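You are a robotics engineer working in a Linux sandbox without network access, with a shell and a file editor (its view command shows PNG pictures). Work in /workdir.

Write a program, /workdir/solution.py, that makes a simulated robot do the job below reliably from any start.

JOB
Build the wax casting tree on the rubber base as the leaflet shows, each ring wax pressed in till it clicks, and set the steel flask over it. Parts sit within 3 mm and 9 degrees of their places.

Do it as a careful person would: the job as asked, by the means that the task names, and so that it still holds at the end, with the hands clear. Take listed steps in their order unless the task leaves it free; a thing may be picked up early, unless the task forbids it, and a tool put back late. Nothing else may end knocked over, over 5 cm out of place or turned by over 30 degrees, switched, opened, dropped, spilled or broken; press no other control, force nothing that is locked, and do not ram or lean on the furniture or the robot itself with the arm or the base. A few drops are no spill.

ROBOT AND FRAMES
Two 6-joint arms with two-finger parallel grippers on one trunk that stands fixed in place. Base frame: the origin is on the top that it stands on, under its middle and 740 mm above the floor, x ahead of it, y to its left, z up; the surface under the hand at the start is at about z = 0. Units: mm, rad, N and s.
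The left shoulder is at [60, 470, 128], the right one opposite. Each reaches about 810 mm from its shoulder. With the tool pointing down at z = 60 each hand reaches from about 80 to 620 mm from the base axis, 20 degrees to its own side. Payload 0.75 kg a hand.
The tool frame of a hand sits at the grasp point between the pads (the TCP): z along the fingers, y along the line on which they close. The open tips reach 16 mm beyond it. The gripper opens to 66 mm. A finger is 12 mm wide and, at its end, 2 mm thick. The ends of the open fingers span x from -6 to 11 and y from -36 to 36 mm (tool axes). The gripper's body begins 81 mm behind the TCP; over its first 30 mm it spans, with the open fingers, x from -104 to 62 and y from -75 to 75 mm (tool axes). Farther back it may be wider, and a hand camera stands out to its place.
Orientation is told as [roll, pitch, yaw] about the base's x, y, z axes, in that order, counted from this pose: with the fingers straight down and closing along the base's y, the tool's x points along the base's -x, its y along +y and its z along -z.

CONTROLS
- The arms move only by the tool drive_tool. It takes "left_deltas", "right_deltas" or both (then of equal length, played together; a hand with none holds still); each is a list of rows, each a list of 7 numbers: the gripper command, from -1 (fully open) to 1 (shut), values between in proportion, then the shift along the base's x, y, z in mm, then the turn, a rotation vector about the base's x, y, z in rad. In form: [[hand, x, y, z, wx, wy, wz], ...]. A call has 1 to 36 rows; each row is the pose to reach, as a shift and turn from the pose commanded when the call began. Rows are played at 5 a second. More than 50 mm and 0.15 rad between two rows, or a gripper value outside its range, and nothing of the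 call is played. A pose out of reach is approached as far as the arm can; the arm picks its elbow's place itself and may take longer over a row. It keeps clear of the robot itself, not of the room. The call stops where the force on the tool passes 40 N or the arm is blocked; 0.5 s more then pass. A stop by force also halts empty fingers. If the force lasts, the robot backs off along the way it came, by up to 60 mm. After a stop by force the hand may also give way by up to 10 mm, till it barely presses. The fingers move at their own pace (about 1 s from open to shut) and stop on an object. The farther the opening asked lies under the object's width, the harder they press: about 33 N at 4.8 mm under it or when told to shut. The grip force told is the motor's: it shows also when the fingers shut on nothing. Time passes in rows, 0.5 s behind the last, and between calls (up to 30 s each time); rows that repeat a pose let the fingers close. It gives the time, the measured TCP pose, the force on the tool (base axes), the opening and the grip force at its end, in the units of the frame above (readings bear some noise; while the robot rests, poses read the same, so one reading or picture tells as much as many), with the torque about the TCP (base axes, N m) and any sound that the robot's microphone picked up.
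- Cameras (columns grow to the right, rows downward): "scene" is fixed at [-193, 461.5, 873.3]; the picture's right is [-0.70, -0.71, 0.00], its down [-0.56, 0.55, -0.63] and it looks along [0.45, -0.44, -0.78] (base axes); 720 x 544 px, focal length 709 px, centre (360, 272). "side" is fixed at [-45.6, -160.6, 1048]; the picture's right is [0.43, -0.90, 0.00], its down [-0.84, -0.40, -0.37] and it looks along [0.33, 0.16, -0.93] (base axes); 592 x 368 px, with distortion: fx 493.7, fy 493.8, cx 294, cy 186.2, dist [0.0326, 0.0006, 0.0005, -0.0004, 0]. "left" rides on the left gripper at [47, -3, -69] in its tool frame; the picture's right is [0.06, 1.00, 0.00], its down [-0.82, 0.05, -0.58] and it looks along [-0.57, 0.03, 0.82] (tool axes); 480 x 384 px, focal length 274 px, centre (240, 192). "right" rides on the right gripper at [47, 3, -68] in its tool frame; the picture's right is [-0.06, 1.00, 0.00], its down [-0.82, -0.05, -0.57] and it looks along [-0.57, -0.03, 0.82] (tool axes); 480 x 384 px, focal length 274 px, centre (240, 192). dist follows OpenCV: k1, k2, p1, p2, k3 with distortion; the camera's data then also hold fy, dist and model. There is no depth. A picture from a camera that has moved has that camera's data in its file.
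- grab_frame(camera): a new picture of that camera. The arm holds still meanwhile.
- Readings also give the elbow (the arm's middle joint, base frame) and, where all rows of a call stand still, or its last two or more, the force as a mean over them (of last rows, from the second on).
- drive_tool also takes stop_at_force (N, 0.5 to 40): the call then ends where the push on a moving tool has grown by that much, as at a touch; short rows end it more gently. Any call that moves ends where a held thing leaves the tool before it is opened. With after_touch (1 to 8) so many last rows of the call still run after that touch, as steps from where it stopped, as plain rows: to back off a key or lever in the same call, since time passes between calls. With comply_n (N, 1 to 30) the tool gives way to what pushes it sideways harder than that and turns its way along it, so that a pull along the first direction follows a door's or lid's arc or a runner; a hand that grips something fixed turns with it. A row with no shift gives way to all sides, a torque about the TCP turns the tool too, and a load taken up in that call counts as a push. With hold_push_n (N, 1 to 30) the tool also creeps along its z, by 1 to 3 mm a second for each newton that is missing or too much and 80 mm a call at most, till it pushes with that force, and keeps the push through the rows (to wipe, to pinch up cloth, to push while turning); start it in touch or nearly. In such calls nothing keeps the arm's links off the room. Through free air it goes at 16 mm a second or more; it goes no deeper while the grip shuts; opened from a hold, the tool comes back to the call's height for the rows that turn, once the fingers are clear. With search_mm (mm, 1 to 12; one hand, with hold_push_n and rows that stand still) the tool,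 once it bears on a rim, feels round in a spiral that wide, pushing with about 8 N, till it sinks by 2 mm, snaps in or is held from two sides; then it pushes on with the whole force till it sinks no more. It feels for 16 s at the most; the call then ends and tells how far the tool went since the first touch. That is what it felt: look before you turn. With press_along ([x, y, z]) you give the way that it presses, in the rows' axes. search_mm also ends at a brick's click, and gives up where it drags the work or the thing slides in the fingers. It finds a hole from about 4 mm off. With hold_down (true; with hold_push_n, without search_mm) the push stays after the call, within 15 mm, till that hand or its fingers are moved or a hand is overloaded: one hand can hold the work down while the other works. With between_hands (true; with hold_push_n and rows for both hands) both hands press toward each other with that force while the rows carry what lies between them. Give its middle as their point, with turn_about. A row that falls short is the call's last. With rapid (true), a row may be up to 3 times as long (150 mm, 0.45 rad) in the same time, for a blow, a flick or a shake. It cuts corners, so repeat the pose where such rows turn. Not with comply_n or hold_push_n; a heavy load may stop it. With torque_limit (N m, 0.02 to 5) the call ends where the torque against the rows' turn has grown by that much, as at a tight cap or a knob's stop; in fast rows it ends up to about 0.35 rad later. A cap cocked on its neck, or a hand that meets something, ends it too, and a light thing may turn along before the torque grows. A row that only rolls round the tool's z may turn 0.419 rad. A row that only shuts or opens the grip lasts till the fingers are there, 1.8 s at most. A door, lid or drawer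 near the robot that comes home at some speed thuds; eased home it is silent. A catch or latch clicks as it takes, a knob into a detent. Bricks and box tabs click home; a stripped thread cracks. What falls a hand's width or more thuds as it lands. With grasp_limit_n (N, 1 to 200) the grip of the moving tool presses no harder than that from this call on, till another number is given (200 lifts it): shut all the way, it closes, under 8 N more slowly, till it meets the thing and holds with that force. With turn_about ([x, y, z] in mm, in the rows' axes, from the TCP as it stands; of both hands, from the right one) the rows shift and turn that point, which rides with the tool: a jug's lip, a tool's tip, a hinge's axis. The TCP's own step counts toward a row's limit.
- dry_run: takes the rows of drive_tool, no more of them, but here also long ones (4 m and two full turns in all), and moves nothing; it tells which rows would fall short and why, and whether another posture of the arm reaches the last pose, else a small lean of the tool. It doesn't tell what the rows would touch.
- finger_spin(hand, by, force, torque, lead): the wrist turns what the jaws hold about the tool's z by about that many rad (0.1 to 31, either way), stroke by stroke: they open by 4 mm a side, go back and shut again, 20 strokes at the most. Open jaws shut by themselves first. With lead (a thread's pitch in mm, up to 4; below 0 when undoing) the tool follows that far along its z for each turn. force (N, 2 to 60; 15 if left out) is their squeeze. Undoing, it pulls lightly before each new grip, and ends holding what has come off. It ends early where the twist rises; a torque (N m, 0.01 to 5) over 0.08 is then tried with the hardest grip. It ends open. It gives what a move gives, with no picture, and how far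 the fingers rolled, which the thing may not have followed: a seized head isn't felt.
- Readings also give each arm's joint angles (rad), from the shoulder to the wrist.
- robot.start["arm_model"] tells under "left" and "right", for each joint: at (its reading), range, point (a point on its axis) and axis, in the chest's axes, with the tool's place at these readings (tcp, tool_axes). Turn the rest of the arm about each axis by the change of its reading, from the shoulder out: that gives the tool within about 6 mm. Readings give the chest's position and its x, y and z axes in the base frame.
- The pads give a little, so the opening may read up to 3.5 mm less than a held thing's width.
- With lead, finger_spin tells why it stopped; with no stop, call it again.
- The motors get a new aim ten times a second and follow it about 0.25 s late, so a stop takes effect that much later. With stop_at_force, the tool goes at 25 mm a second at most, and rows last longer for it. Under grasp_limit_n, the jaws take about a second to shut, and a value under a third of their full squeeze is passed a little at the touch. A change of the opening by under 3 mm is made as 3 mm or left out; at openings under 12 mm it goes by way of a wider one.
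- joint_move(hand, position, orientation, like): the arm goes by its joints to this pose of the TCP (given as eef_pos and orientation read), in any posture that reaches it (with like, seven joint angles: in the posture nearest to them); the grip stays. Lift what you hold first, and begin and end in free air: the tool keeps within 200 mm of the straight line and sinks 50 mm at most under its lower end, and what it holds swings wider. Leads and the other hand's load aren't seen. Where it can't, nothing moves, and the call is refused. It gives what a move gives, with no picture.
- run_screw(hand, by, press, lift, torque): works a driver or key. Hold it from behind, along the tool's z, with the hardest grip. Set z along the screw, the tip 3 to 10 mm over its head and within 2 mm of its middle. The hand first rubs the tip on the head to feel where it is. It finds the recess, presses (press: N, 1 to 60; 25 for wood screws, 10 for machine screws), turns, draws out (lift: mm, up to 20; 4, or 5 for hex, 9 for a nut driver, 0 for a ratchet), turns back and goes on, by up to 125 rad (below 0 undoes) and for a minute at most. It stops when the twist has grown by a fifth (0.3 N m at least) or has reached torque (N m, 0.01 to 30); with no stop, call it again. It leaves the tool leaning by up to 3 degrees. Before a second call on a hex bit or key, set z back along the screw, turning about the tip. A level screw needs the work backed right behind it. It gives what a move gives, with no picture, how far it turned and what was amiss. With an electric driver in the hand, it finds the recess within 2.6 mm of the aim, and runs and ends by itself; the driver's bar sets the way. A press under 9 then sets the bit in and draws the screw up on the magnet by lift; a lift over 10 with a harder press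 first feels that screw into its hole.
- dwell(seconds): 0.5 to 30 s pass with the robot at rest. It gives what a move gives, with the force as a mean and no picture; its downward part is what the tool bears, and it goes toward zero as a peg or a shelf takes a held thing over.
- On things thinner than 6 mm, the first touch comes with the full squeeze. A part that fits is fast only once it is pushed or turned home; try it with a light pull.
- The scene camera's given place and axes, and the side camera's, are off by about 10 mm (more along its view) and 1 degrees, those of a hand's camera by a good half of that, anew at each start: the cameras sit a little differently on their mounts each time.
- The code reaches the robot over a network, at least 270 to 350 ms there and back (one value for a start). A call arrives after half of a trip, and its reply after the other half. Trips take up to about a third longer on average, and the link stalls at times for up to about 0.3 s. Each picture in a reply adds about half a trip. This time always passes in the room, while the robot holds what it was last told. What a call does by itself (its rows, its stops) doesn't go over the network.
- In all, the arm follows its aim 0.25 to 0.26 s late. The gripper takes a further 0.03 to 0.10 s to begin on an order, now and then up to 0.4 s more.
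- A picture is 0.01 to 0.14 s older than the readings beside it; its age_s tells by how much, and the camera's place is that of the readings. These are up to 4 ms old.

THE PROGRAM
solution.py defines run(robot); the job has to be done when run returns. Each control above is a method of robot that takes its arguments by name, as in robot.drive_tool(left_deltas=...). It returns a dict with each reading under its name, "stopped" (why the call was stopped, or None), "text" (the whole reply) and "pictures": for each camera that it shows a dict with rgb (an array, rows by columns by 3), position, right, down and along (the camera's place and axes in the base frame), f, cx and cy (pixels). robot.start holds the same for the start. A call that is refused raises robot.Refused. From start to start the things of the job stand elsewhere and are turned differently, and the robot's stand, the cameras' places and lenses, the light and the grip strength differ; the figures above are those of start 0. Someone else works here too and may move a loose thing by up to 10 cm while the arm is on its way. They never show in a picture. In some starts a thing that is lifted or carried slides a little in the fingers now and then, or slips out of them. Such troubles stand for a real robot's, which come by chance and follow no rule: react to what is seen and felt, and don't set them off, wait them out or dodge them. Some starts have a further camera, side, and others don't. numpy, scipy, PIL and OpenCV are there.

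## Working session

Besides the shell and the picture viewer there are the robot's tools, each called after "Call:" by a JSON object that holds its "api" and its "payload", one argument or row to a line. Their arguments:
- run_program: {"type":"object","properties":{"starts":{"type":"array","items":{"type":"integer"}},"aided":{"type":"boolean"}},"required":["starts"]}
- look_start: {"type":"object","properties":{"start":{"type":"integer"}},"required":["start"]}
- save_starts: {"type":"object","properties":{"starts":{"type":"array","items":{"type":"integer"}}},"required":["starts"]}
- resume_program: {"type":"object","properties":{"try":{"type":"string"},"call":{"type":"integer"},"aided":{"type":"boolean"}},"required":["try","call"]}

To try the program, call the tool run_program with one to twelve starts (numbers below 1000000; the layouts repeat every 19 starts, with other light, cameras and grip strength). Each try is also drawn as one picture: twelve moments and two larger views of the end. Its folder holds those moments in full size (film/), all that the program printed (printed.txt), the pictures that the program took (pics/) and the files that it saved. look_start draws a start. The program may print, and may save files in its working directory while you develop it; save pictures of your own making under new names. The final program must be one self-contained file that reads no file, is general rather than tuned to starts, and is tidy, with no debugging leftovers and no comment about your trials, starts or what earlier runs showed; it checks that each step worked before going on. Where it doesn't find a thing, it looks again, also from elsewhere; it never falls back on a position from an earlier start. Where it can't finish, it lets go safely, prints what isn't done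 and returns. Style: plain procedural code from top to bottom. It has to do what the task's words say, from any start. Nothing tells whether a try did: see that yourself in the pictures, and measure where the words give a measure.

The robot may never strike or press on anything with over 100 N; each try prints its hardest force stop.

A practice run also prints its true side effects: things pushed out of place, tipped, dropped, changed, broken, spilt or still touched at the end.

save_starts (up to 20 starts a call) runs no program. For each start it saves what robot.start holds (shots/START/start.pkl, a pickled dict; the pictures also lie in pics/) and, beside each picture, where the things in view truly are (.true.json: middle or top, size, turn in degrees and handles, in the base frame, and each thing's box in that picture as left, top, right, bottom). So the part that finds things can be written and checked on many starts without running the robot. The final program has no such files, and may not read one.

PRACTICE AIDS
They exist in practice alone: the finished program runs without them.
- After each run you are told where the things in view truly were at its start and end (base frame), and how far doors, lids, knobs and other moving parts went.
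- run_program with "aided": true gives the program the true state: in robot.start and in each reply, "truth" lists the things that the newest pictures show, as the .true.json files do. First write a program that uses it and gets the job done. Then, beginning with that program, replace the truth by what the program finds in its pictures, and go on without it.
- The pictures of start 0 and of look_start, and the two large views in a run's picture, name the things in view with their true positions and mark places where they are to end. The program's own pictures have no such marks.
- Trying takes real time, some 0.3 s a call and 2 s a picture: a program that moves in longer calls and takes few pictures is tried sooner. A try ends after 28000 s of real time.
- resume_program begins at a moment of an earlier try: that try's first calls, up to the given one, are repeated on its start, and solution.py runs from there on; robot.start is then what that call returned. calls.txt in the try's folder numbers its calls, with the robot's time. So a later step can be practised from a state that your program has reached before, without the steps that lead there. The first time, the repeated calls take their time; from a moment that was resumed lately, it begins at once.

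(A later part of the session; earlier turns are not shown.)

View /tmp/m0.png

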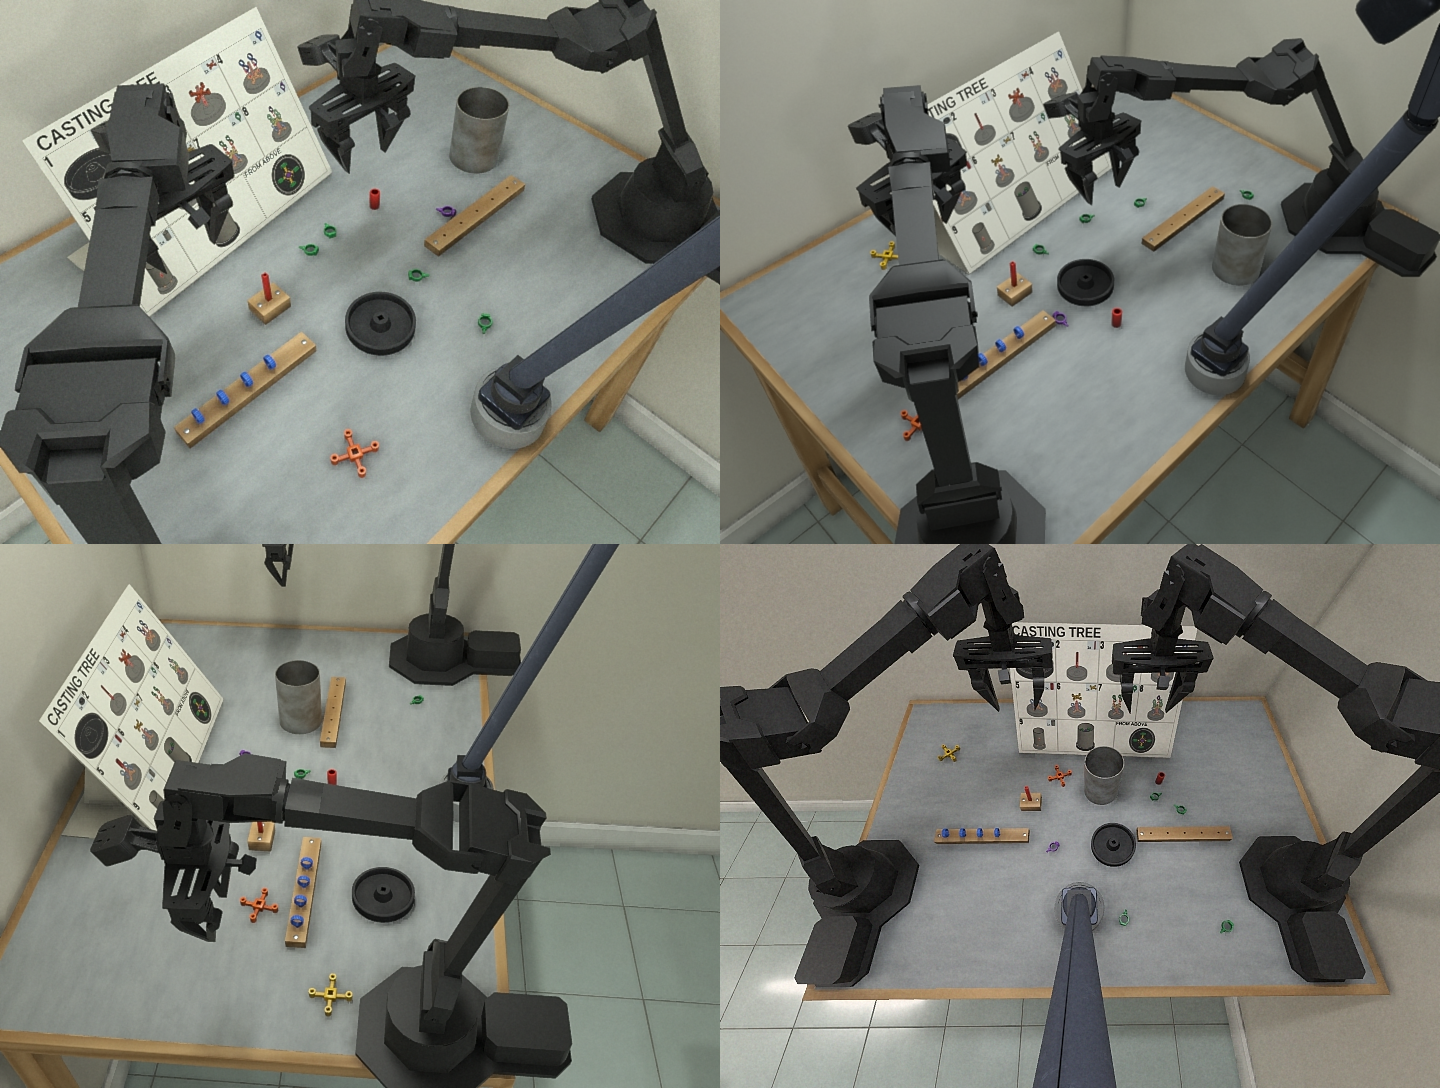

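View /tmp/m4.png

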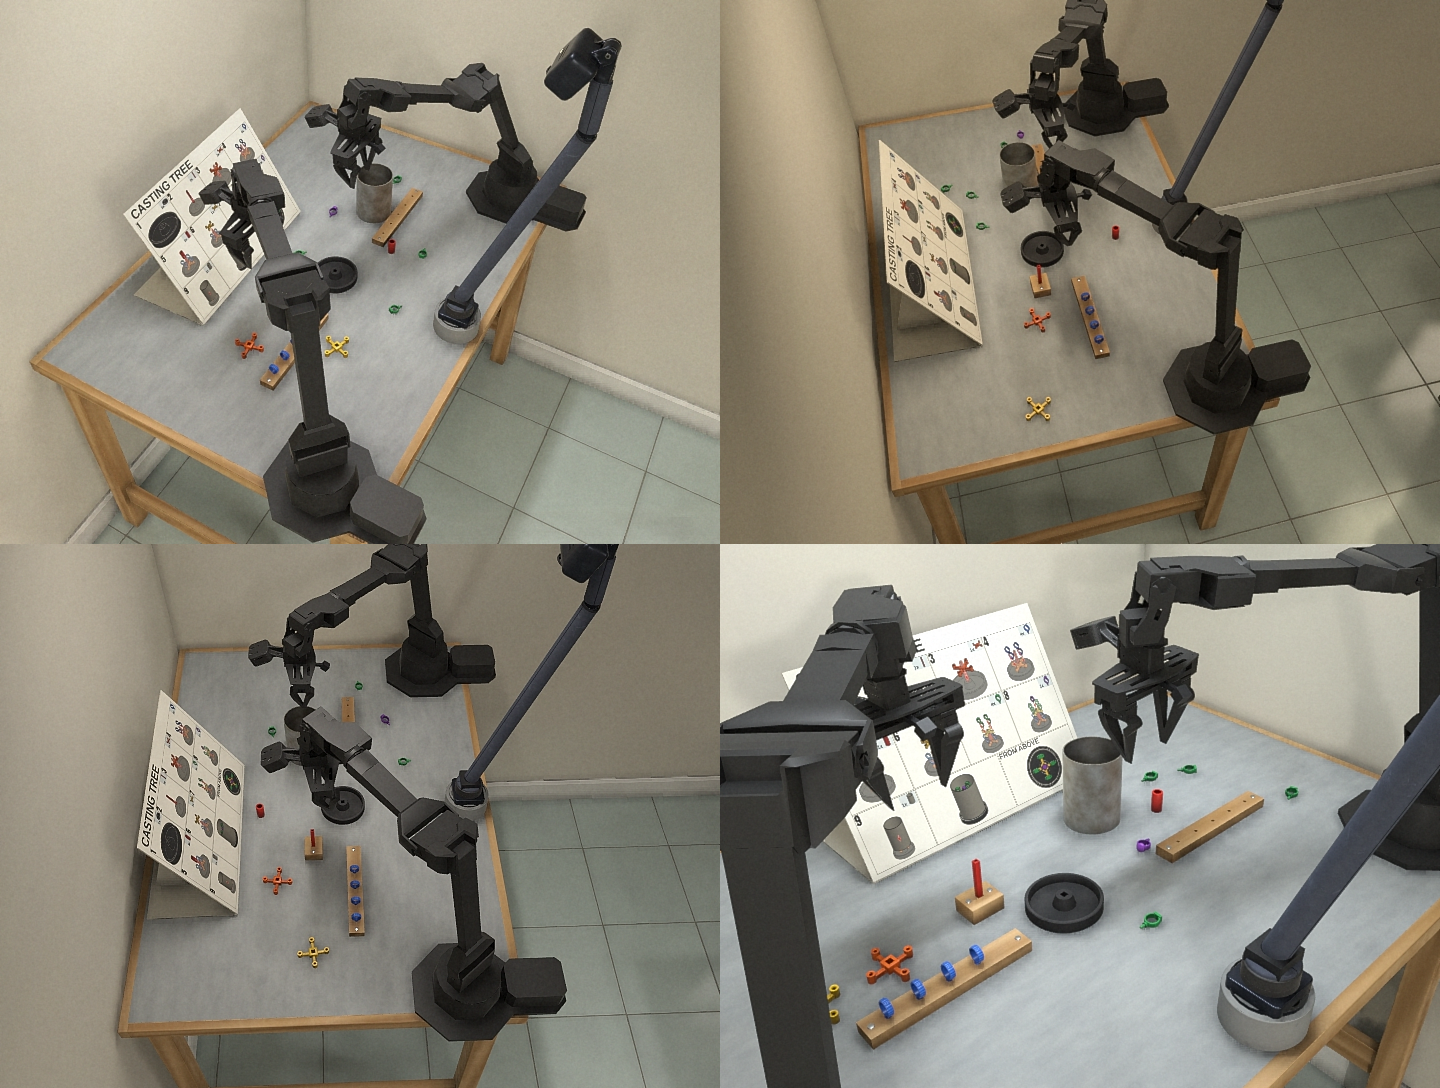

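View /tmp/m8.png

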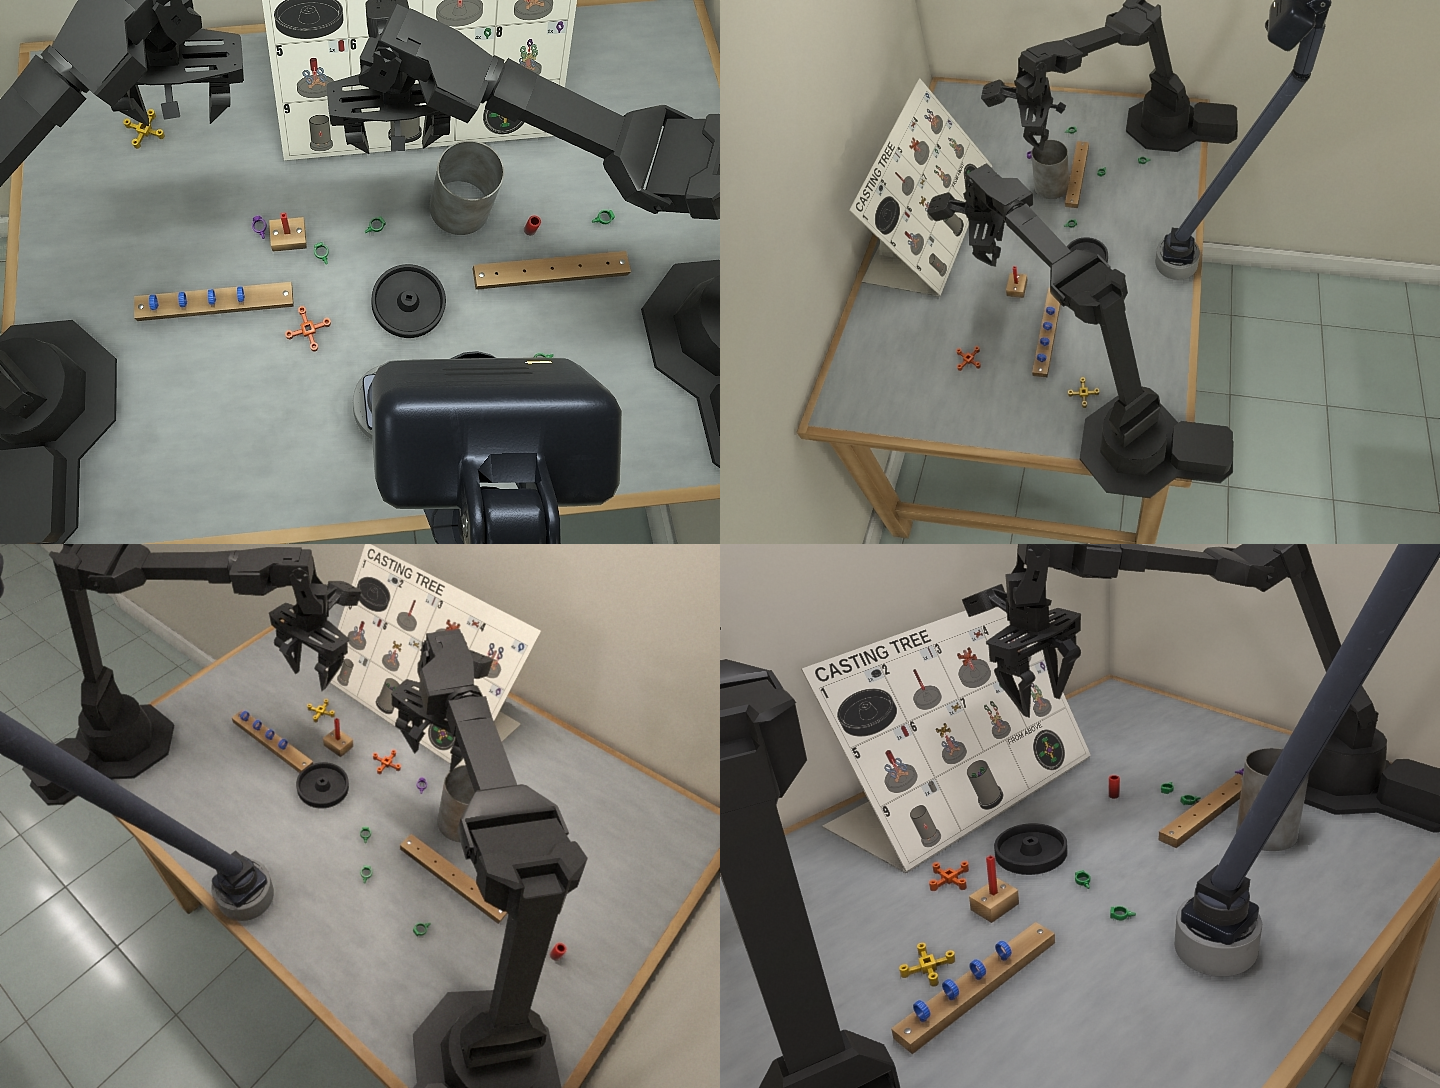

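View /tmp/m12.png

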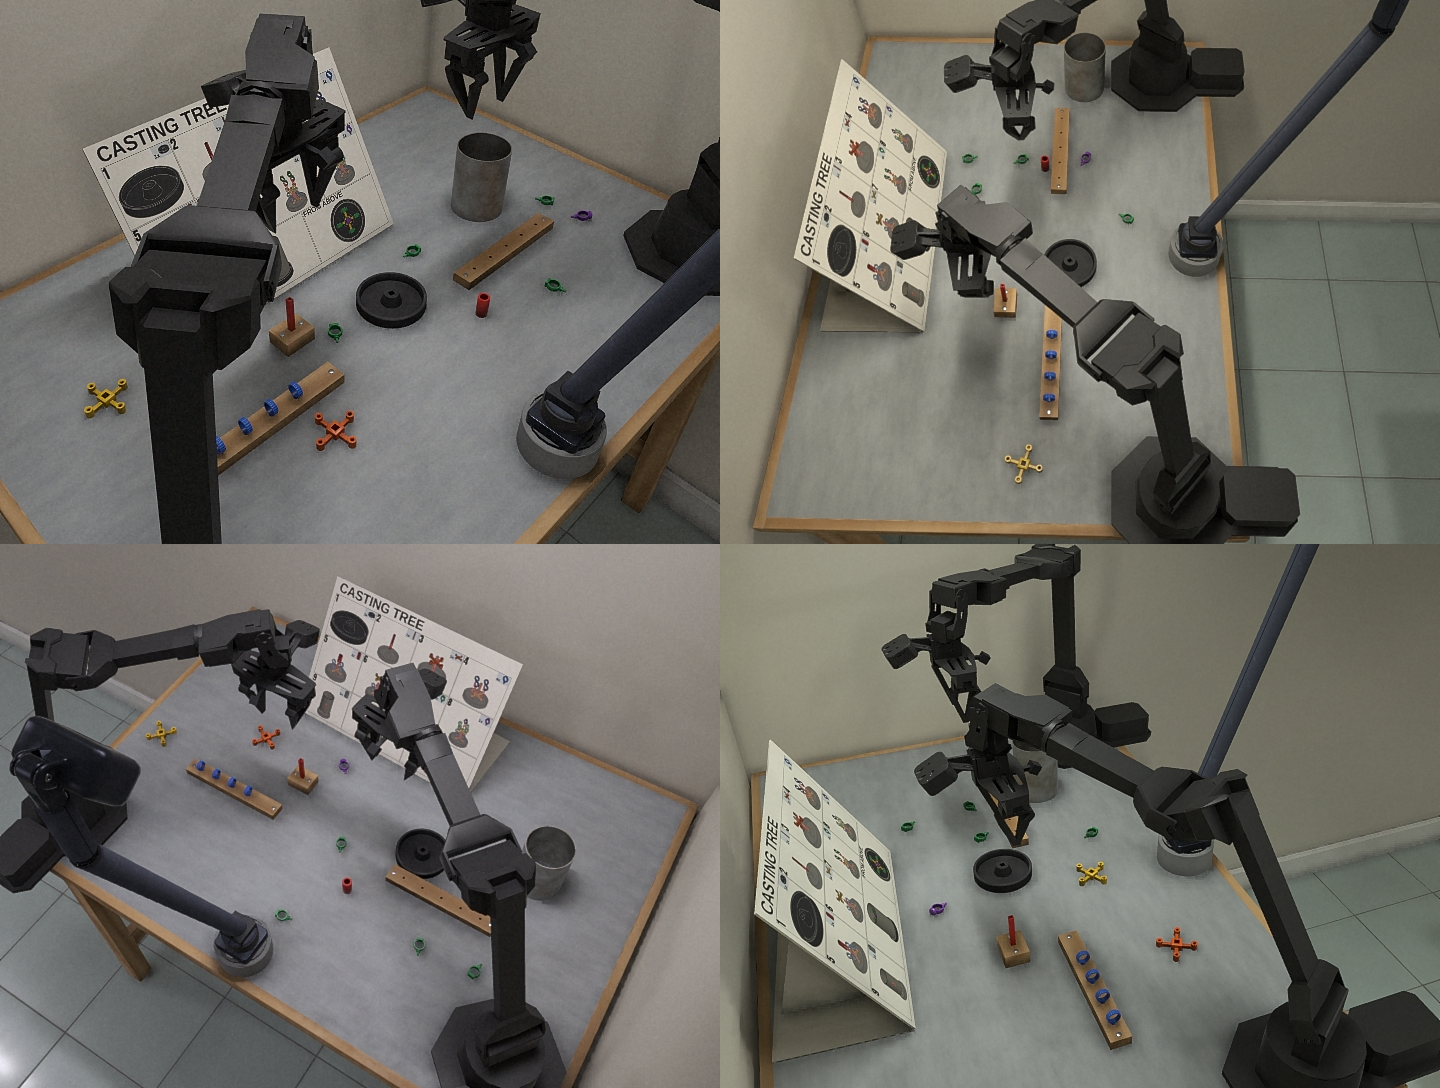

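View /tmp/m16.png

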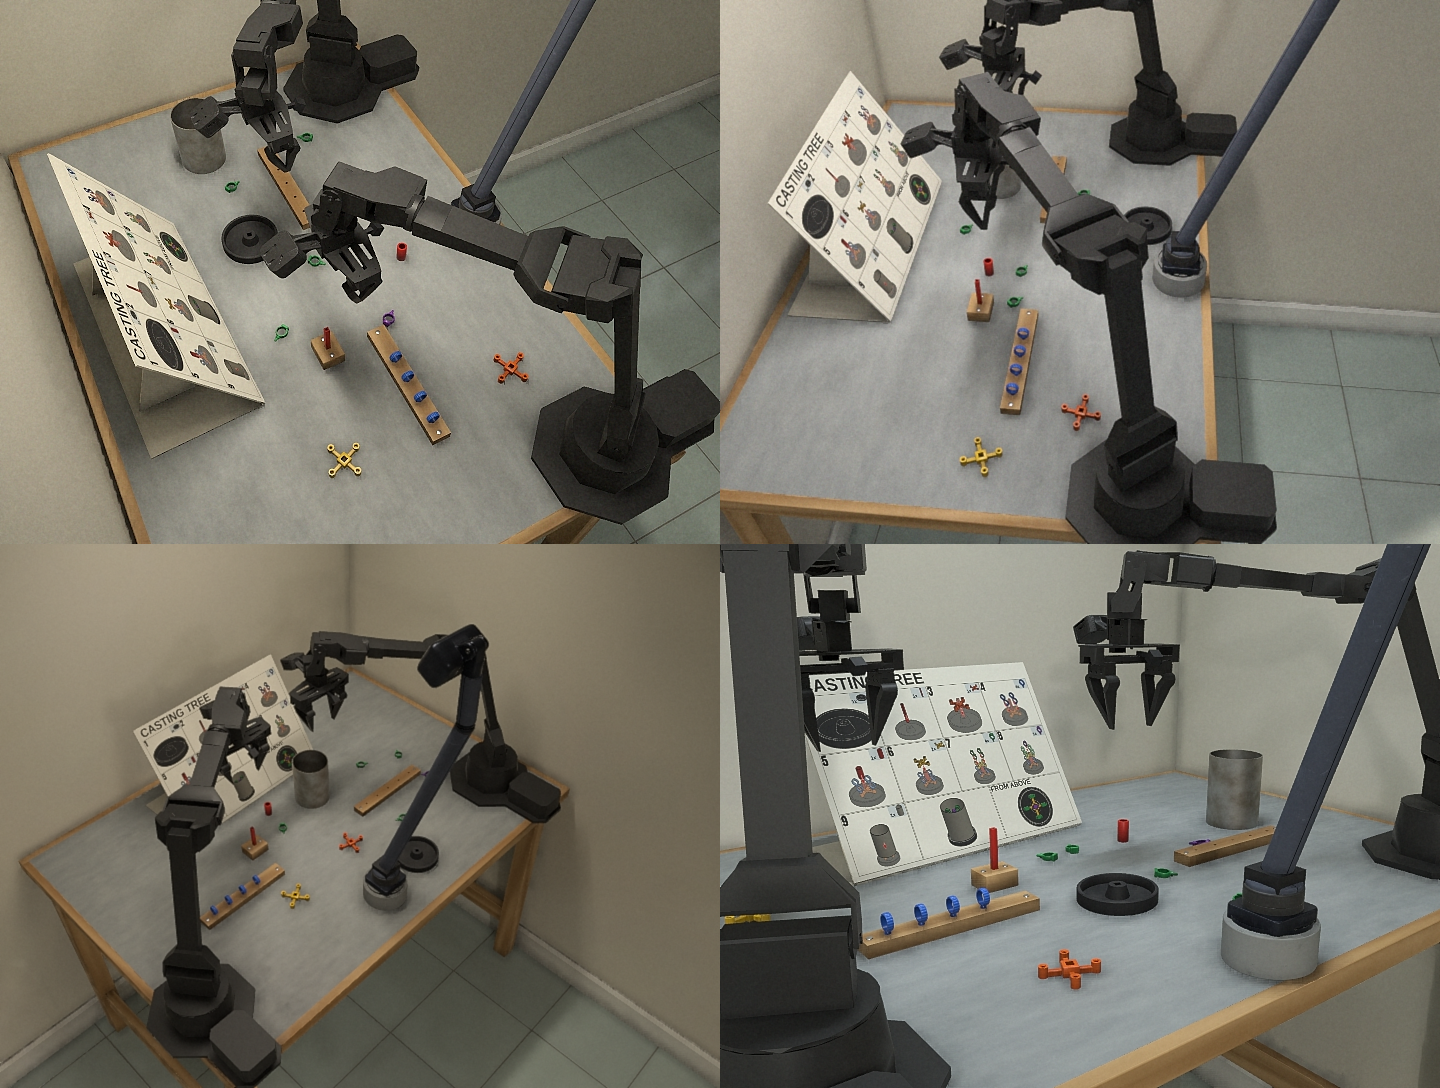

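```bash
cd /workdir && cat > lib0.py <<'E'
import numpy as np, time, pickle, os
from scipy.spatial.transform import Rotation as Rot
R0=np.diag([-1.,1.,-1.])
def ori2R(o): return Rot.from_euler('xyz',o).as_matrix()@R0
class S: pass
st=S()
def init(robot):
    st.robot=robot; st.last=robot.start
    st.cmd={h:[np.array(robot.start[h+'_eef_pos'],float),ori2R(robot.start[h+'_orientation'])] for h in('left','right')}
    st.grip={'left':-1,'right':-1}
def meas(h): return np.array(st.last[h+'_eef_pos']),ori2R(st.last[h+'_orientation'])
def move(h,p=None,R=None,g=None,step=40,astep=0.14,hold=0,**kw):
    p0,Rc=st.cmd[h]
    p=p0 if p is None else np.array(p,float); R=Rc if R is None else R
    if g is not None: st.grip[h]=g
    d=p-p0; w=Rot.from_matrix(R@Rc.T).as_rotvec()
    n=int(max(1,np.ceil(np.linalg.norm(d)/step),np.ceil(np.linalg.norm(w)/astep)))
    rows=[[st.grip[h],*(d*(i/n)),*(w*(i/n))] for i in list(range(1,n+1))+[n]*hold]
    r=st.robot.drive_tool(**{h+'_deltas':[[float(x) for x in q] for q in rows]},**kw)
    st.last=r; st.cmd[h]=[p,R]
    pm,Rm=meas(h)
    print(h,'cmd',p.round(1),'err',(pm-p).round(1),np.degrees(Rot.from_matrix(Rm@R.T).as_rotvec()).round(1),'F',r[h+'_ft_force'],'stop',r['stopped'],'t',r['time'])
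    return r
E
cat > solution.py <<'E'
import os,sys,time
print(os.getcwd(), os.listdir('.'), __file__ if '__file__' in globals() else None)
sys.path.insert(0,'/workdir')
from lib0 import *
def run(robot):
    init(robot)
    print([k for k in dir(robot) if not k.startswith('_')])
    t=time.time()
    r=move('left',[300,400,250])
    print(time.time()-t, r['text'], r.keys(), r['pictures'].keys())
    c=np.array([586,73,0.]); yaw=np.radians(6)
    ex=np.array([np.cos(yaw),np.sin(yaw),0]); ey=np.array([-np.sin(yaw),np.cos(yaw),0]); ez=np.array([0,0,1.])
    up=ex*0.45+ez*0.893; n=-ex*0.893+ez*0.45
    foot=c-96*ex
    R=ori2R([0,-0.6,yaw])
    for v,us in((230,(-150,-50,50,150)),(150,(150,50,-50,-150)),(70,(-130,0,130))):
        for u in us:
            p=foot+up*v+ey*u+n*45
            move('right',p,R)
            t=time.time()
            r=robot.grab_frame(camera='right')
            print(time.time()-t)
    print(r['text'],r.keys(),r['pictures'].keys(),r.get('truth'))
E
```

```text
(no output)
```

Call:
{"api": "run_program", "payload": {
  "starts": [0],
  "aided": true
}}

```text
start 0: the program ran to its end; ended at 24 s after 23 calls; force stops 0; side effects: none; picture: runs/002_start0/film.png
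truly, at the start (base frame, mm): rubber sprue base middle [222.0, 23.0, 11.0], turned -16.0 degrees; red sprue rod middle [360.0, 120.0, 42.0], turned -90.0 degrees; orange wax runner middle [100.0, 189.0, 6.0], turned 65.0 degrees; red wax spacer middle [405.0, -145.0, 17.0], turned 177.0 degrees; yellow wax runner middle [442.0, 409.0, 6.0], turned -158.0 degrees; steel casting flask middle [372.0, -364.0, 60.0], turned -162.0 degrees; blue ring wax middle [270.0, 310.0, 25.0], turned 0.0 degrees; blue ring wax middle [270.0, 270.0, 25.0], turned 0.0 degrees; blue ring wax middle [270.0, 230.0, 25.0], turned 0.0 degrees; blue ring wax middle [270.0, 190.0, 25.0], turned 0.0 degrees; green ring wax middle [247.0, -87.0, 4.0], turned 140.0 degrees; green ring wax middle [416.0, -50.0, 4.0], turned -109.0 degrees; green ring wax middle [116.0, -90.0, 4.0], turned 36.0 degrees; green ring wax middle [407.0, 3.0, 4.0], turned -64.0 degrees; purple ring wax middle [311.0, -221.0, 5.0], turned -68.0 degrees; casting leaflet middle [586.0, 73.0, 133.0], turned -84.0 degrees
truly, at the end (base frame, mm): rubber sprue base middle [222.0, 23.0, 11.0], turned -16.0 degrees; red sprue rod middle [360.0, 120.0, 42.0], turned -90.0 degrees; orange wax runner middle [100.0, 189.0, 6.0], turned 65.0 degrees; red wax spacer middle [405.0, -145.0, 17.0], turned 177.0 degrees; yellow wax runner middle [442.0, 409.0, 6.0], turned -158.0 degrees; steel casting flask middle [372.0, -364.0, 60.0], turned -162.0 degrees; blue ring wax middle [270.0, 310.0, 25.0], turned 0.0 degrees; blue ring wax middle [270.0, 270.0, 25.0], turned 0.0 degrees; blue ring wax middle [270.0, 230.0, 25.0], turned 0.0 degrees; blue ring wax middle [270.0, 190.0, 25.0], turned 0.0 degrees; green ring wax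 middle [247.0, -87.0, 4.0], turned 140.0 degrees; green ring wax middle [416.0, -50.0, 4.0], turned -109.0 degrees; green ring wax middle [116.0, -90.0, 4.0], turned 36.0 degrees; green ring wax middle [407.0, 3.0, 4.0], turned -64.0 degrees; purple ring wax middle [311.0, -221.0, 5.0], turned -68.0 degrees; casting leaflet middle [586.0, 73.0, 133.0], turned -84.0 degrees
top None t 20.7
0.4732177257537842
right cmd [468.3 191.3  82.8] err [  21.4 -295.    -0.7] [0.3 0.3 0.9] F [-7.5, -8.6, 0.4] stop None t 22.9
0.6493818759918213
taken dict_keys(['stopped', 'text', 'taken', 'truth', 'pictures']) dict_keys(['right']) [{'name': 'rubber sprue base', 'centre': [222.0, 23.0, 11.0], 'size': [105.0, 105.0, 22.0], 'yaw': -16.0, 'tilt': 0, 'foot_top_z': [0.0, 22.0]}, {'name': 'red sprue rod', 'centre': [360.0, 120.0, 42.0], 'size': [8.0, 8.0, 76.0], 'yaw': -90.0, 'tilt': 0, 'foot_top_z': [4.0, 80.0]}, {'name': 'orange wax runner', 'centre': [100.0, 189.0, 6.0], 'size': [66.0, 66.0, 12.0], 'yaw': 65.0, 'tilt': 0, 'foot_top_z': [0.0, 12.0]}, {'name': 'red wax spacer', 'centre': [405.0, -145.0, 17.0], 'size': [18.0, 18.0, 34.0], 'yaw': 177.0, 'tilt': 0, 'foot_top_z': [0.0, 34.0]}, {'name': 'yellow wax runner', 'centre': [442.0, 409.0, 6.0], 'size': [66.0, 66.0, 12.0], 'yaw': -158.0, 'tilt': 0, 'foot_top_z': [0.0, 12.0]}, {'name': 'steel casting flask', 'centre': [372.0, -364.0, 60.0], 'size': [90.0, 90.0, 120.0], 'yaw': -162.0, 'tilt': 0, 'foot_top_z': [0.0, 120.0]}, {'name': 'blue ring wax', 'centre': [270.0, 310.0, 25.0], 'size': [22.0, 8.0, 31.0], 'yaw': 0.0, 'tilt': 0, 'foot_top_z': [9.0, 40.0]}, {'name': 'blue ring wax', 'centre': [270.0, 270.0, 25.0], 'size': [22.0, 8.0, 31.0], 'yaw': 0.0, 'tilt': 0, 'foot_top_z': [9.0, 40.0]}, {'name': 'blue ring wax', 'centre': [270.0, 230.0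, 25.0], 'size': [22.0, 8.0, 31.0], 'yaw': 0.0, 'tilt': 0, 'foot_top_z': [9.0, 40.0]}, {'name': 'blue ring wax', 'centre': [270.0, 190.0, 25.0], 'size': [22.0, 8.0, 31.0], 'yaw': 0.0, 'tilt': 0, 'foot_top_z': [9.0, 40.0]}, {'name': 'green ring wax', 'centre': [247.0, -87.0, 4.0], 'size': [22.0, 10.0, 32.0], 'yaw': 140.0, 'tilt': 87, 'foot_top_z': [-2.0, 10.0]}, {'name': 'green ring wax', 'centre': [416.0, -50.0, 4.0], 'size': [22.0, 10.0, 32.0], 'yaw': -109.0, 'tilt': 87, 'foot_top_z': [-2.0, 10.0]}, {'name': 'green ring wax', 'centre': [116.0, -90.0, 4.0], 'size': [22.0, 10.0, 32.0], 'yaw': 36.0, 'tilt': 87, 'foot_top_z': [-2.0, 10.0]}, {'name': 'green ring wax', 'centre': [407.0, 3.0, 4.0], 'size': [22.0, 10.0, 32.0], 'yaw': -64.0, 'tilt': 87, 'foot_top_z': [-2.0, 10.0]}, {'name': 'purple ring wax', 'centre': [311.0, -221.0, 5.0], 'size': [22.0, 14.0, 36.0], 'yaw': -68.0, 'tilt': 82, 'foot_top_z': [-4.0, 15.0]}, {'name': 'casting leaflet', 'centre': [586.0, 73.0, 133.0], 'size': [420.0, 193.0, 265.0], 'yaw': -84.0, 'tilt': 0, 'foot_top_z': [0.0, 265.0]}]
```

```bash
cd /workdir && ls runs/* runs/002_start0/pics | head -80; cut -c1-900 runs/002_start0/printed.txt | head -60; head -5 runs/002_start0/calls.txt | cut -c1-300
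```

```text
runs/002_start0:
calls.txt
film
film.png
pics
printed.txt
solution.py

runs/002_start0/pics:
000_left.json
000_left.png
000_right.json
000_right.png
000_scene.json
000_scene.png
000_side.json
000_side.png
003_right.json
003_right.png
006_right.json
006_right.png
008_right.json
008_right.png
010_right.json
010_right.png
013_right.json
013_right.png
015_right.json
015_right.png
017_right.json
017_right.png
020_right.json
020_right.png
022_right.json
022_right.png
024_right.json
024_right.png
027_right.json
027_right.png
/workdir/runs/002_start0 ['.link', 'solution.py', 'printed.txt', 'pics'] solution.py
['Refused', 'start']
left cmd [300. 400. 250.] err [ 3.6 -3.8  3.5] [-0.3 -0.1  0.1] F [7.8, -1.3, 2.5] stop None t 1.7
1.2298715114593506 time: 1.7
left_eef_pos: [303.6, 396.2, 253.5]
left_orientation: [0.002, 0.009, -0.002]
left_ft_force: [7.8, -1.3, 2.5]
left_torque: [0.0, -0.31, 0.01]
left_opening: 65.9
left_finger_force: 0.0
left_joint angles: [0.293, -0.337, 0.0, 1.833, 0.0, 1.655, 0.29]
left_elbow: [19.1, 482.0, 431.1]
right_eef_pos: [347.6, -62.9, 209.7]
right_orientation: [-0.014, 0.009, 0.004]
right_ft_force: [4.2, 5.6, 3.8]
right_torque: [-0.07, 0.2, 0.02]
right_opening: 65.9
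right_finger_force: 0.0
right_joint angles: [0.956, 0.548, 0.0, 0.833, 0.0, 1.777, 0.951]
right_elbow: [180.0, -301.0, 353.1]
left joints allow a turn about the tool's z of: [3.316, -2.618]
chest position: [-0.0, 0.1, 128.0]
chest axes: [[1.0, 0.0, 0.0], [0.0, 1.0, 0.0], [0.0, 0.0, 1.0]] dict_keys(['stopped', 'text', 'time', 'left_eef_pos', 'left_orientation', 'left_ft_force', 'left_torque', 'left_opening', 'left_finger_force', 'left_joint angles', 'left_elbow', 'right_eef_pos', 'right_orientation', 'right_ft_force', 'right_torque', 'right_opening', 'right_finger_force', 'right_joint angles', 'right_elbow', "left joints allow a turn about the tool's z of", 'chest position', 'chest axes', 'truth', 'pictures']) dict_keys([])
right cmd [569.2 -79.6 225.6] err [-1.9 -4.6  2.8] [0.8 0.  0.2] F [-0.7, -0.5, 2.8] stop None t 3.8
0.5693905353546143
right cmd [558.7  19.9 225.6] err [  8.3 -99.6  -3.8] [0.4 0.3 0.4] F [2.6, 2.7, 2.7] stop None t 5.4
0.6593916416168213
right cmd [548.3 119.3 225.6] err [  18.6 -198.6   -4.2] [0.3 0.3 0.4] F [-5.3, -5.2, -1.8] stop None t 7.0
0.5154402256011963
right cmd [537.8 218.8 225.6] err [  28.3 -296.3   -4.2] [0.4 0.3 0.4] F [-5.9, -6.2, -2.1] stop None t 8.5
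0.50823974609375
right cmd [502.  215.  154.2] err [  26.3 -296.6  -20.3] [-1.   1.4  0.3] F [13.8, 14.7, 1.6] stop None t 10.5
0.5949759483337402
right cmd [512.5 115.5 154.2] err [  26.5 -296.2  -10.1] [-0.3  0.8  0. ] F [12.2, 8.9, -0.3] stop None t 12.5
0.47740697860717773
right cmd [522.9  16.1 154.2] err [  29.6 -294.5   -6.1] [-0.   1.   0.1] F [11.3, 5.9, -0.5] stop None t 14.4
0.5180444717407227
right cmd [533.4 -83.4 154.2] err [  27.2 -295.4   -6.7] [0.4 1.2 0.3] F [12.8, 3.5, 0.2] stop None t 16.4
0.6627075672149658
right cmd [495.5 -67.2  82.8] err [  25.7 -296.5   -3.7] [0.6 1.  0.5] F [10.0, 1.5, -1.2] stop None t 18.6
0.45657968521118164
right cmd [481.9  62.1  82.8] err [  20.  -296.7   -1.7] [0.6 0.5 0.8] F [-7.1, -6.1, 0.3] stop None t 20.7
0.4732177257537842
right cmd [468.3 191.3  82.8] err [  21.4 -295.    -0.7] [0.3 0.3 0.9] F [-7.5, -8.6, 0.4] stop None t 22.9
0.6493818759918213
taken dict_keys(['stopped', 'text', 'taken', 'truth', 'pictures']) dict_keys(['right']) [{'name': 'rubber sprue base', 'centre': [222.0, 23.0, 11.0], 'size': [105.0, 105.0, 22.0], 'yaw': -16.0, 'tilt': 0, 'foot_top_z': [0.0, 22.0]}, {'name': 'red sprue rod', 'centre': [360.0, 120.0, 42.0], 'size': [8.0, 8.0, 76.0], 'yaw': -90.0, 'tilt': 0, 'foot_top_z': [4.0, 80.0]}, {'name': 'orange wax runner', 'centre': [100.0, 189.0, 6.0], 'size': [66.0, 66.0, 12.0], 'yaw': 65.0, 'tilt': 0, 'foot_top_z': [0.0, 12.0]}, {'name': 'red wax spacer', 'centre': [405.0, -145.0, 17.0], 'size': [18.0, 18.0, 34.0], 'yaw': 177.0, 'tilt': 0, 'foot_top_z': [0.0, 34.0]}, {'name': 'yellow wax runner', 'centre': [442.0, 409.0, 6.0], 'size': [66.0, 66.0, 12.0], 'yaw': -158.0, 'tilt': 0, 'foot_top_z': [0.0, 12.0]}, {'name': 'steel casting flask', 'centre': [372.0, -364.0, 60.0], 'size': [90.0, 90.0, 120.0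], 'yaw': -162
1 1.7 s drive_tool
2 3.8 s drive_tool
3 4.2 s grab_frame
4 5.4 s drive_tool
5 5.8 s grab_frame
```

View /workdir/runs/002_start0/film.png

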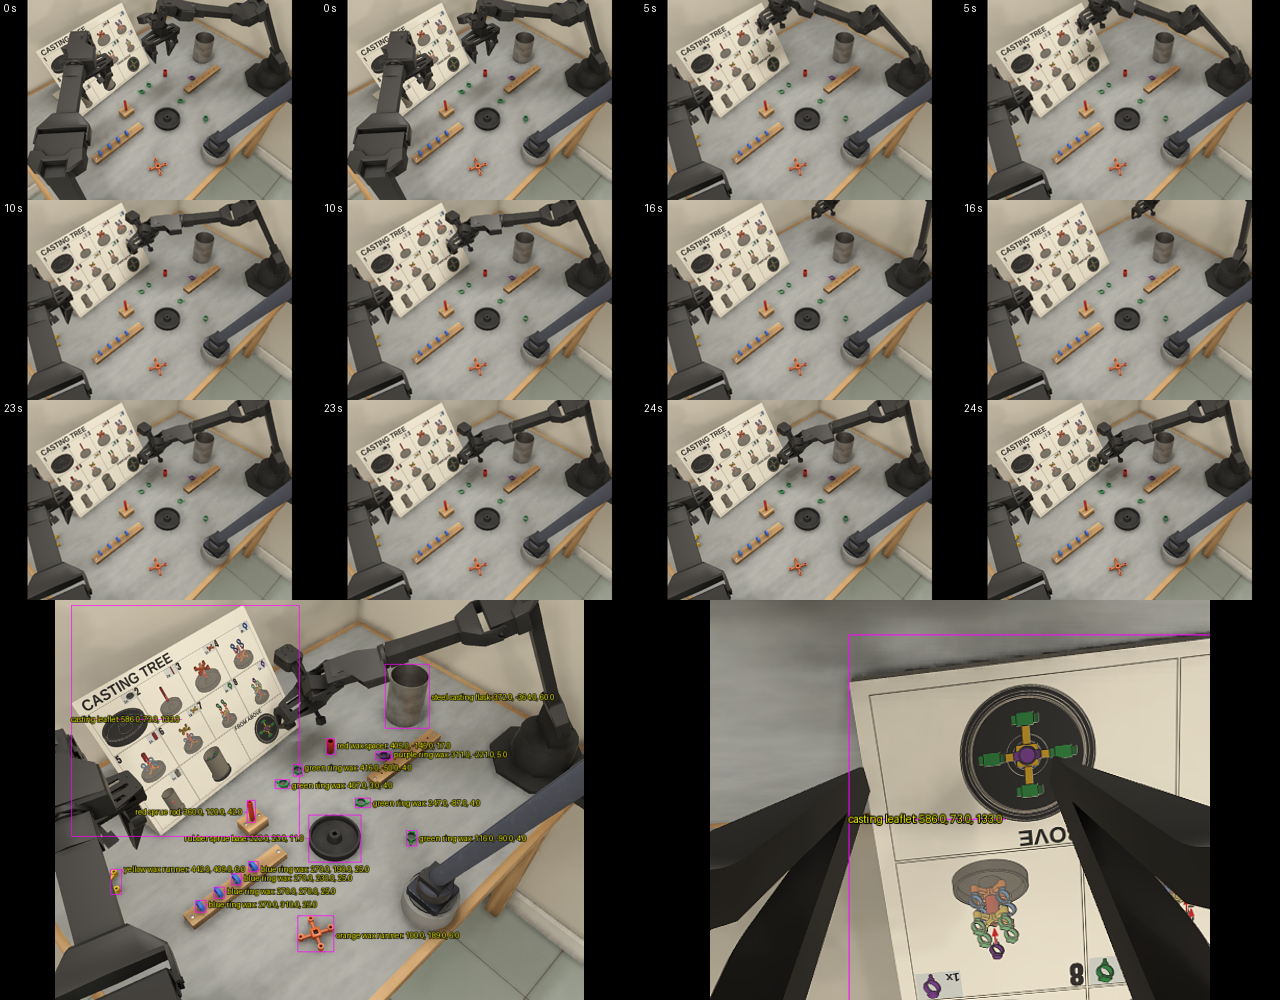

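```bash
cd /workdir && cat > mont.py <<'E'
import sys
from PIL import Image
def mont(files,out,cols=3,scale=1,rot=False,crop=None):
    ims=[Image.open(f).convert('RGB') if isinstance(f,str) else Image.fromarray(f) for f in files]
    if crop: ims=[i.crop(crop) for i in ims]
    if rot: ims=[i.rotate(180) for i in ims]
    ims=[i.resize((int(i.width*scale),int(i.height*scale)),Image.BICUBIC) for i in ims]
    w=max(i.width for i in ims);h=max(i.height for i in ims)
    im=Image.new('RGB',(w*cols,h*((len(ims)+cols-1)//cols)))
    for k,i in enumerate(ims): im.paste(i,((k%cols)*w,(k//cols)*h))
    im.save(out)
E
python3 -c "
from mont import *
mont(['runs/002_start0/pics/%03d_right.png'%k for k in (3,13,27)],'/tmp/a.png',3,1.3,True)
import pickle,numpy as np
for s in (0,1,2,5):
  d=pickle.load(open(f'shots/{s}/start.pkl','rb'))
  for h in ('left','right'):
    m=d['arm_model'][h]
    from scipy.spatial.transform import Rotation as Rot
    P=np.array(m['point']);A=np.array(m['axis']);q=m['at']
    T=np.eye(4);out=[]
    for j in (0,1,3,4,5,6):
        out.append(((T[:3,:3]@P[j]+T[:3,3]).round(1).tolist(),(T[:3,:3]@A[j]).round(3).tolist()))
        R=Rot.from_rotvec(-q[j]*A[j]/np.linalg.norm(A[j])).as_matrix();M=np.eye(4);M[:3,:3]=R;M[:3,3]=P[j]-R@P[j];T=T@M
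    if s<2: print(h,out,(T[:3,:3]@m['tcp']+T[:3,3]).round(2),(T[:3,:3]@np.array(m['tool_axes']).T).round(3).tolist())
    p=d['pictures'][h]; R=Rot.from_euler('xyz',d[h+'_orientation']).as_matrix()@np.diag([-1,1,-1])
    print('cam',(R.T@(p['position']-d[h+'_eef_pos'])).round(1),[(R.T@p[k]).round(3).tolist() for k in('right','down','along')],p['f'])
"

```

```text
left [([60.0, 470.0, -48.0], [0.0, 0.0, -1.0]), ([60.0, 470.0, -0.0], [0.0, 1.0, 0.0]), ([119.5, 470.1, 300.0], [0.0, 1.0, -0.0]), ([119.5, 470.0, 500.0], [0.0, -0.0, -1.0]), ([119.5, 470.0, 600.1], [0.0, 1.0, -0.0]), ([119.5, 470.0, 704.8], [0.0, -0.0, -1.0])] [119.47 470.03 799.78] [[1.0, 0.001, -0.001], [-0.001, 1.0, 0.0], [0.001, -0.0, 1.0]]
cam [ 47.5  -3.3 -68.9] [[0.059, 0.998, -0.0], [-0.817, 0.048, -0.574], [-0.573, 0.034, 0.819]] 274.2
right [([60.0, -470.0, -48.0], [0.0, 0.0, 1.0]), ([60.0, -470.0, 0.0], [0.0, 1.0, 0.0]), ([119.5, -470.0, 300.0], [0.0, 1.0, 0.0]), ([119.5, -470.0, 500.0], [-0.0, -0.0, 1.0]), ([119.5, -470.0, 600.0], [-0.0, 1.0, 0.0]), ([119.4, -470.0, 704.8], [0.0, -0.0, 1.0])] [ 119.37 -470.01  799.74] [[1.0, -0.001, -0.001], [0.001, 1.0, -0.0], [0.001, 0.0, 1.0]]
cam [ 46.9   2.3 -68.4] [[-0.06, 0.998, 0.001], [-0.817, -0.048, -0.574], [-0.573, -0.035, 0.819]] 274.2
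left [([60.0, 470.0, -48.0], [0.0, 0.0, -1.0]), ([60.0, 470.0, 0.0], [0.0, 1.0, 0.0]), ([119.6, 470.0, 300.1], [0.0, 1.0, -0.0]), ([119.6, 470.0, 500.0], [0.0, -0.0, -1.0]), ([119.6, 470.0, 600.0], [-0.0, 1.0, -0.0]), ([119.6, 470.0, 704.7], [0.0, 0.0, -1.0])] [119.41 469.94 799.7 ] [[1.0, 0.001, -0.001], [-0.001, 1.0, -0.0], [0.001, 0.0, 1.0]]
cam [ 47.8  -2.9 -68.4] [[0.06, 0.998, -0.0], [-0.816, 0.049, -0.575], [-0.574, 0.034, 0.818]] 274.2
right [([60.0, -470.0, -48.0], [0.0, 0.0, 1.0]), ([60.0, -470.0, 0.0], [0.0, 1.0, 0.0]), ([119.6, -470.0, 300.0], [0.0, 1.0, 0.0]), ([119.5, -470.0, 500.0], [0.0, 0.0, 1.0]), ([119.6, -470.0, 600.0], [-0.0, 1.0, 0.0]), ([119.6, -470.0, 704.7], [0.0, -0.0, 1.0])] [ 119.49 -469.99  799.74] [[1.0, -0.001, -0.001], [0.001, 1.0, -0.0], [0.001, 0.0, 1.0]]
cam [ 46.9   2.5 -68.7] [[-0.059, 0.998, -0.001], [-0.817, -0.049, -0.574], [-0.573, -0.033, 0.819]] 274.2
cam [ 46.9  -3.2 -67.9] [[0.059, 0.998, 0.0], [-0.817, 0.048, -0.574], [-0.573, 0.034, 0.819]] 274.2
cam [ 47.1   2.8 -68.5] [[-0.06, 0.998, 0.0], [-0.817, -0.049, -0.575], [-0.574, -0.035, 0.818]] 274.2
cam [ 46.4  -2.4 -68.1] [[0.062, 0.998, -0.0], [-0.817, 0.051, -0.574], [-0.573, 0.036, 0.819]] 274.2
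cam [ 47.2   3.  -68.2] [[-0.058, 0.998, 0.001], [-0.817, -0.047, -0.574], [-0.573, -0.034, 0.819]] 274.2
```

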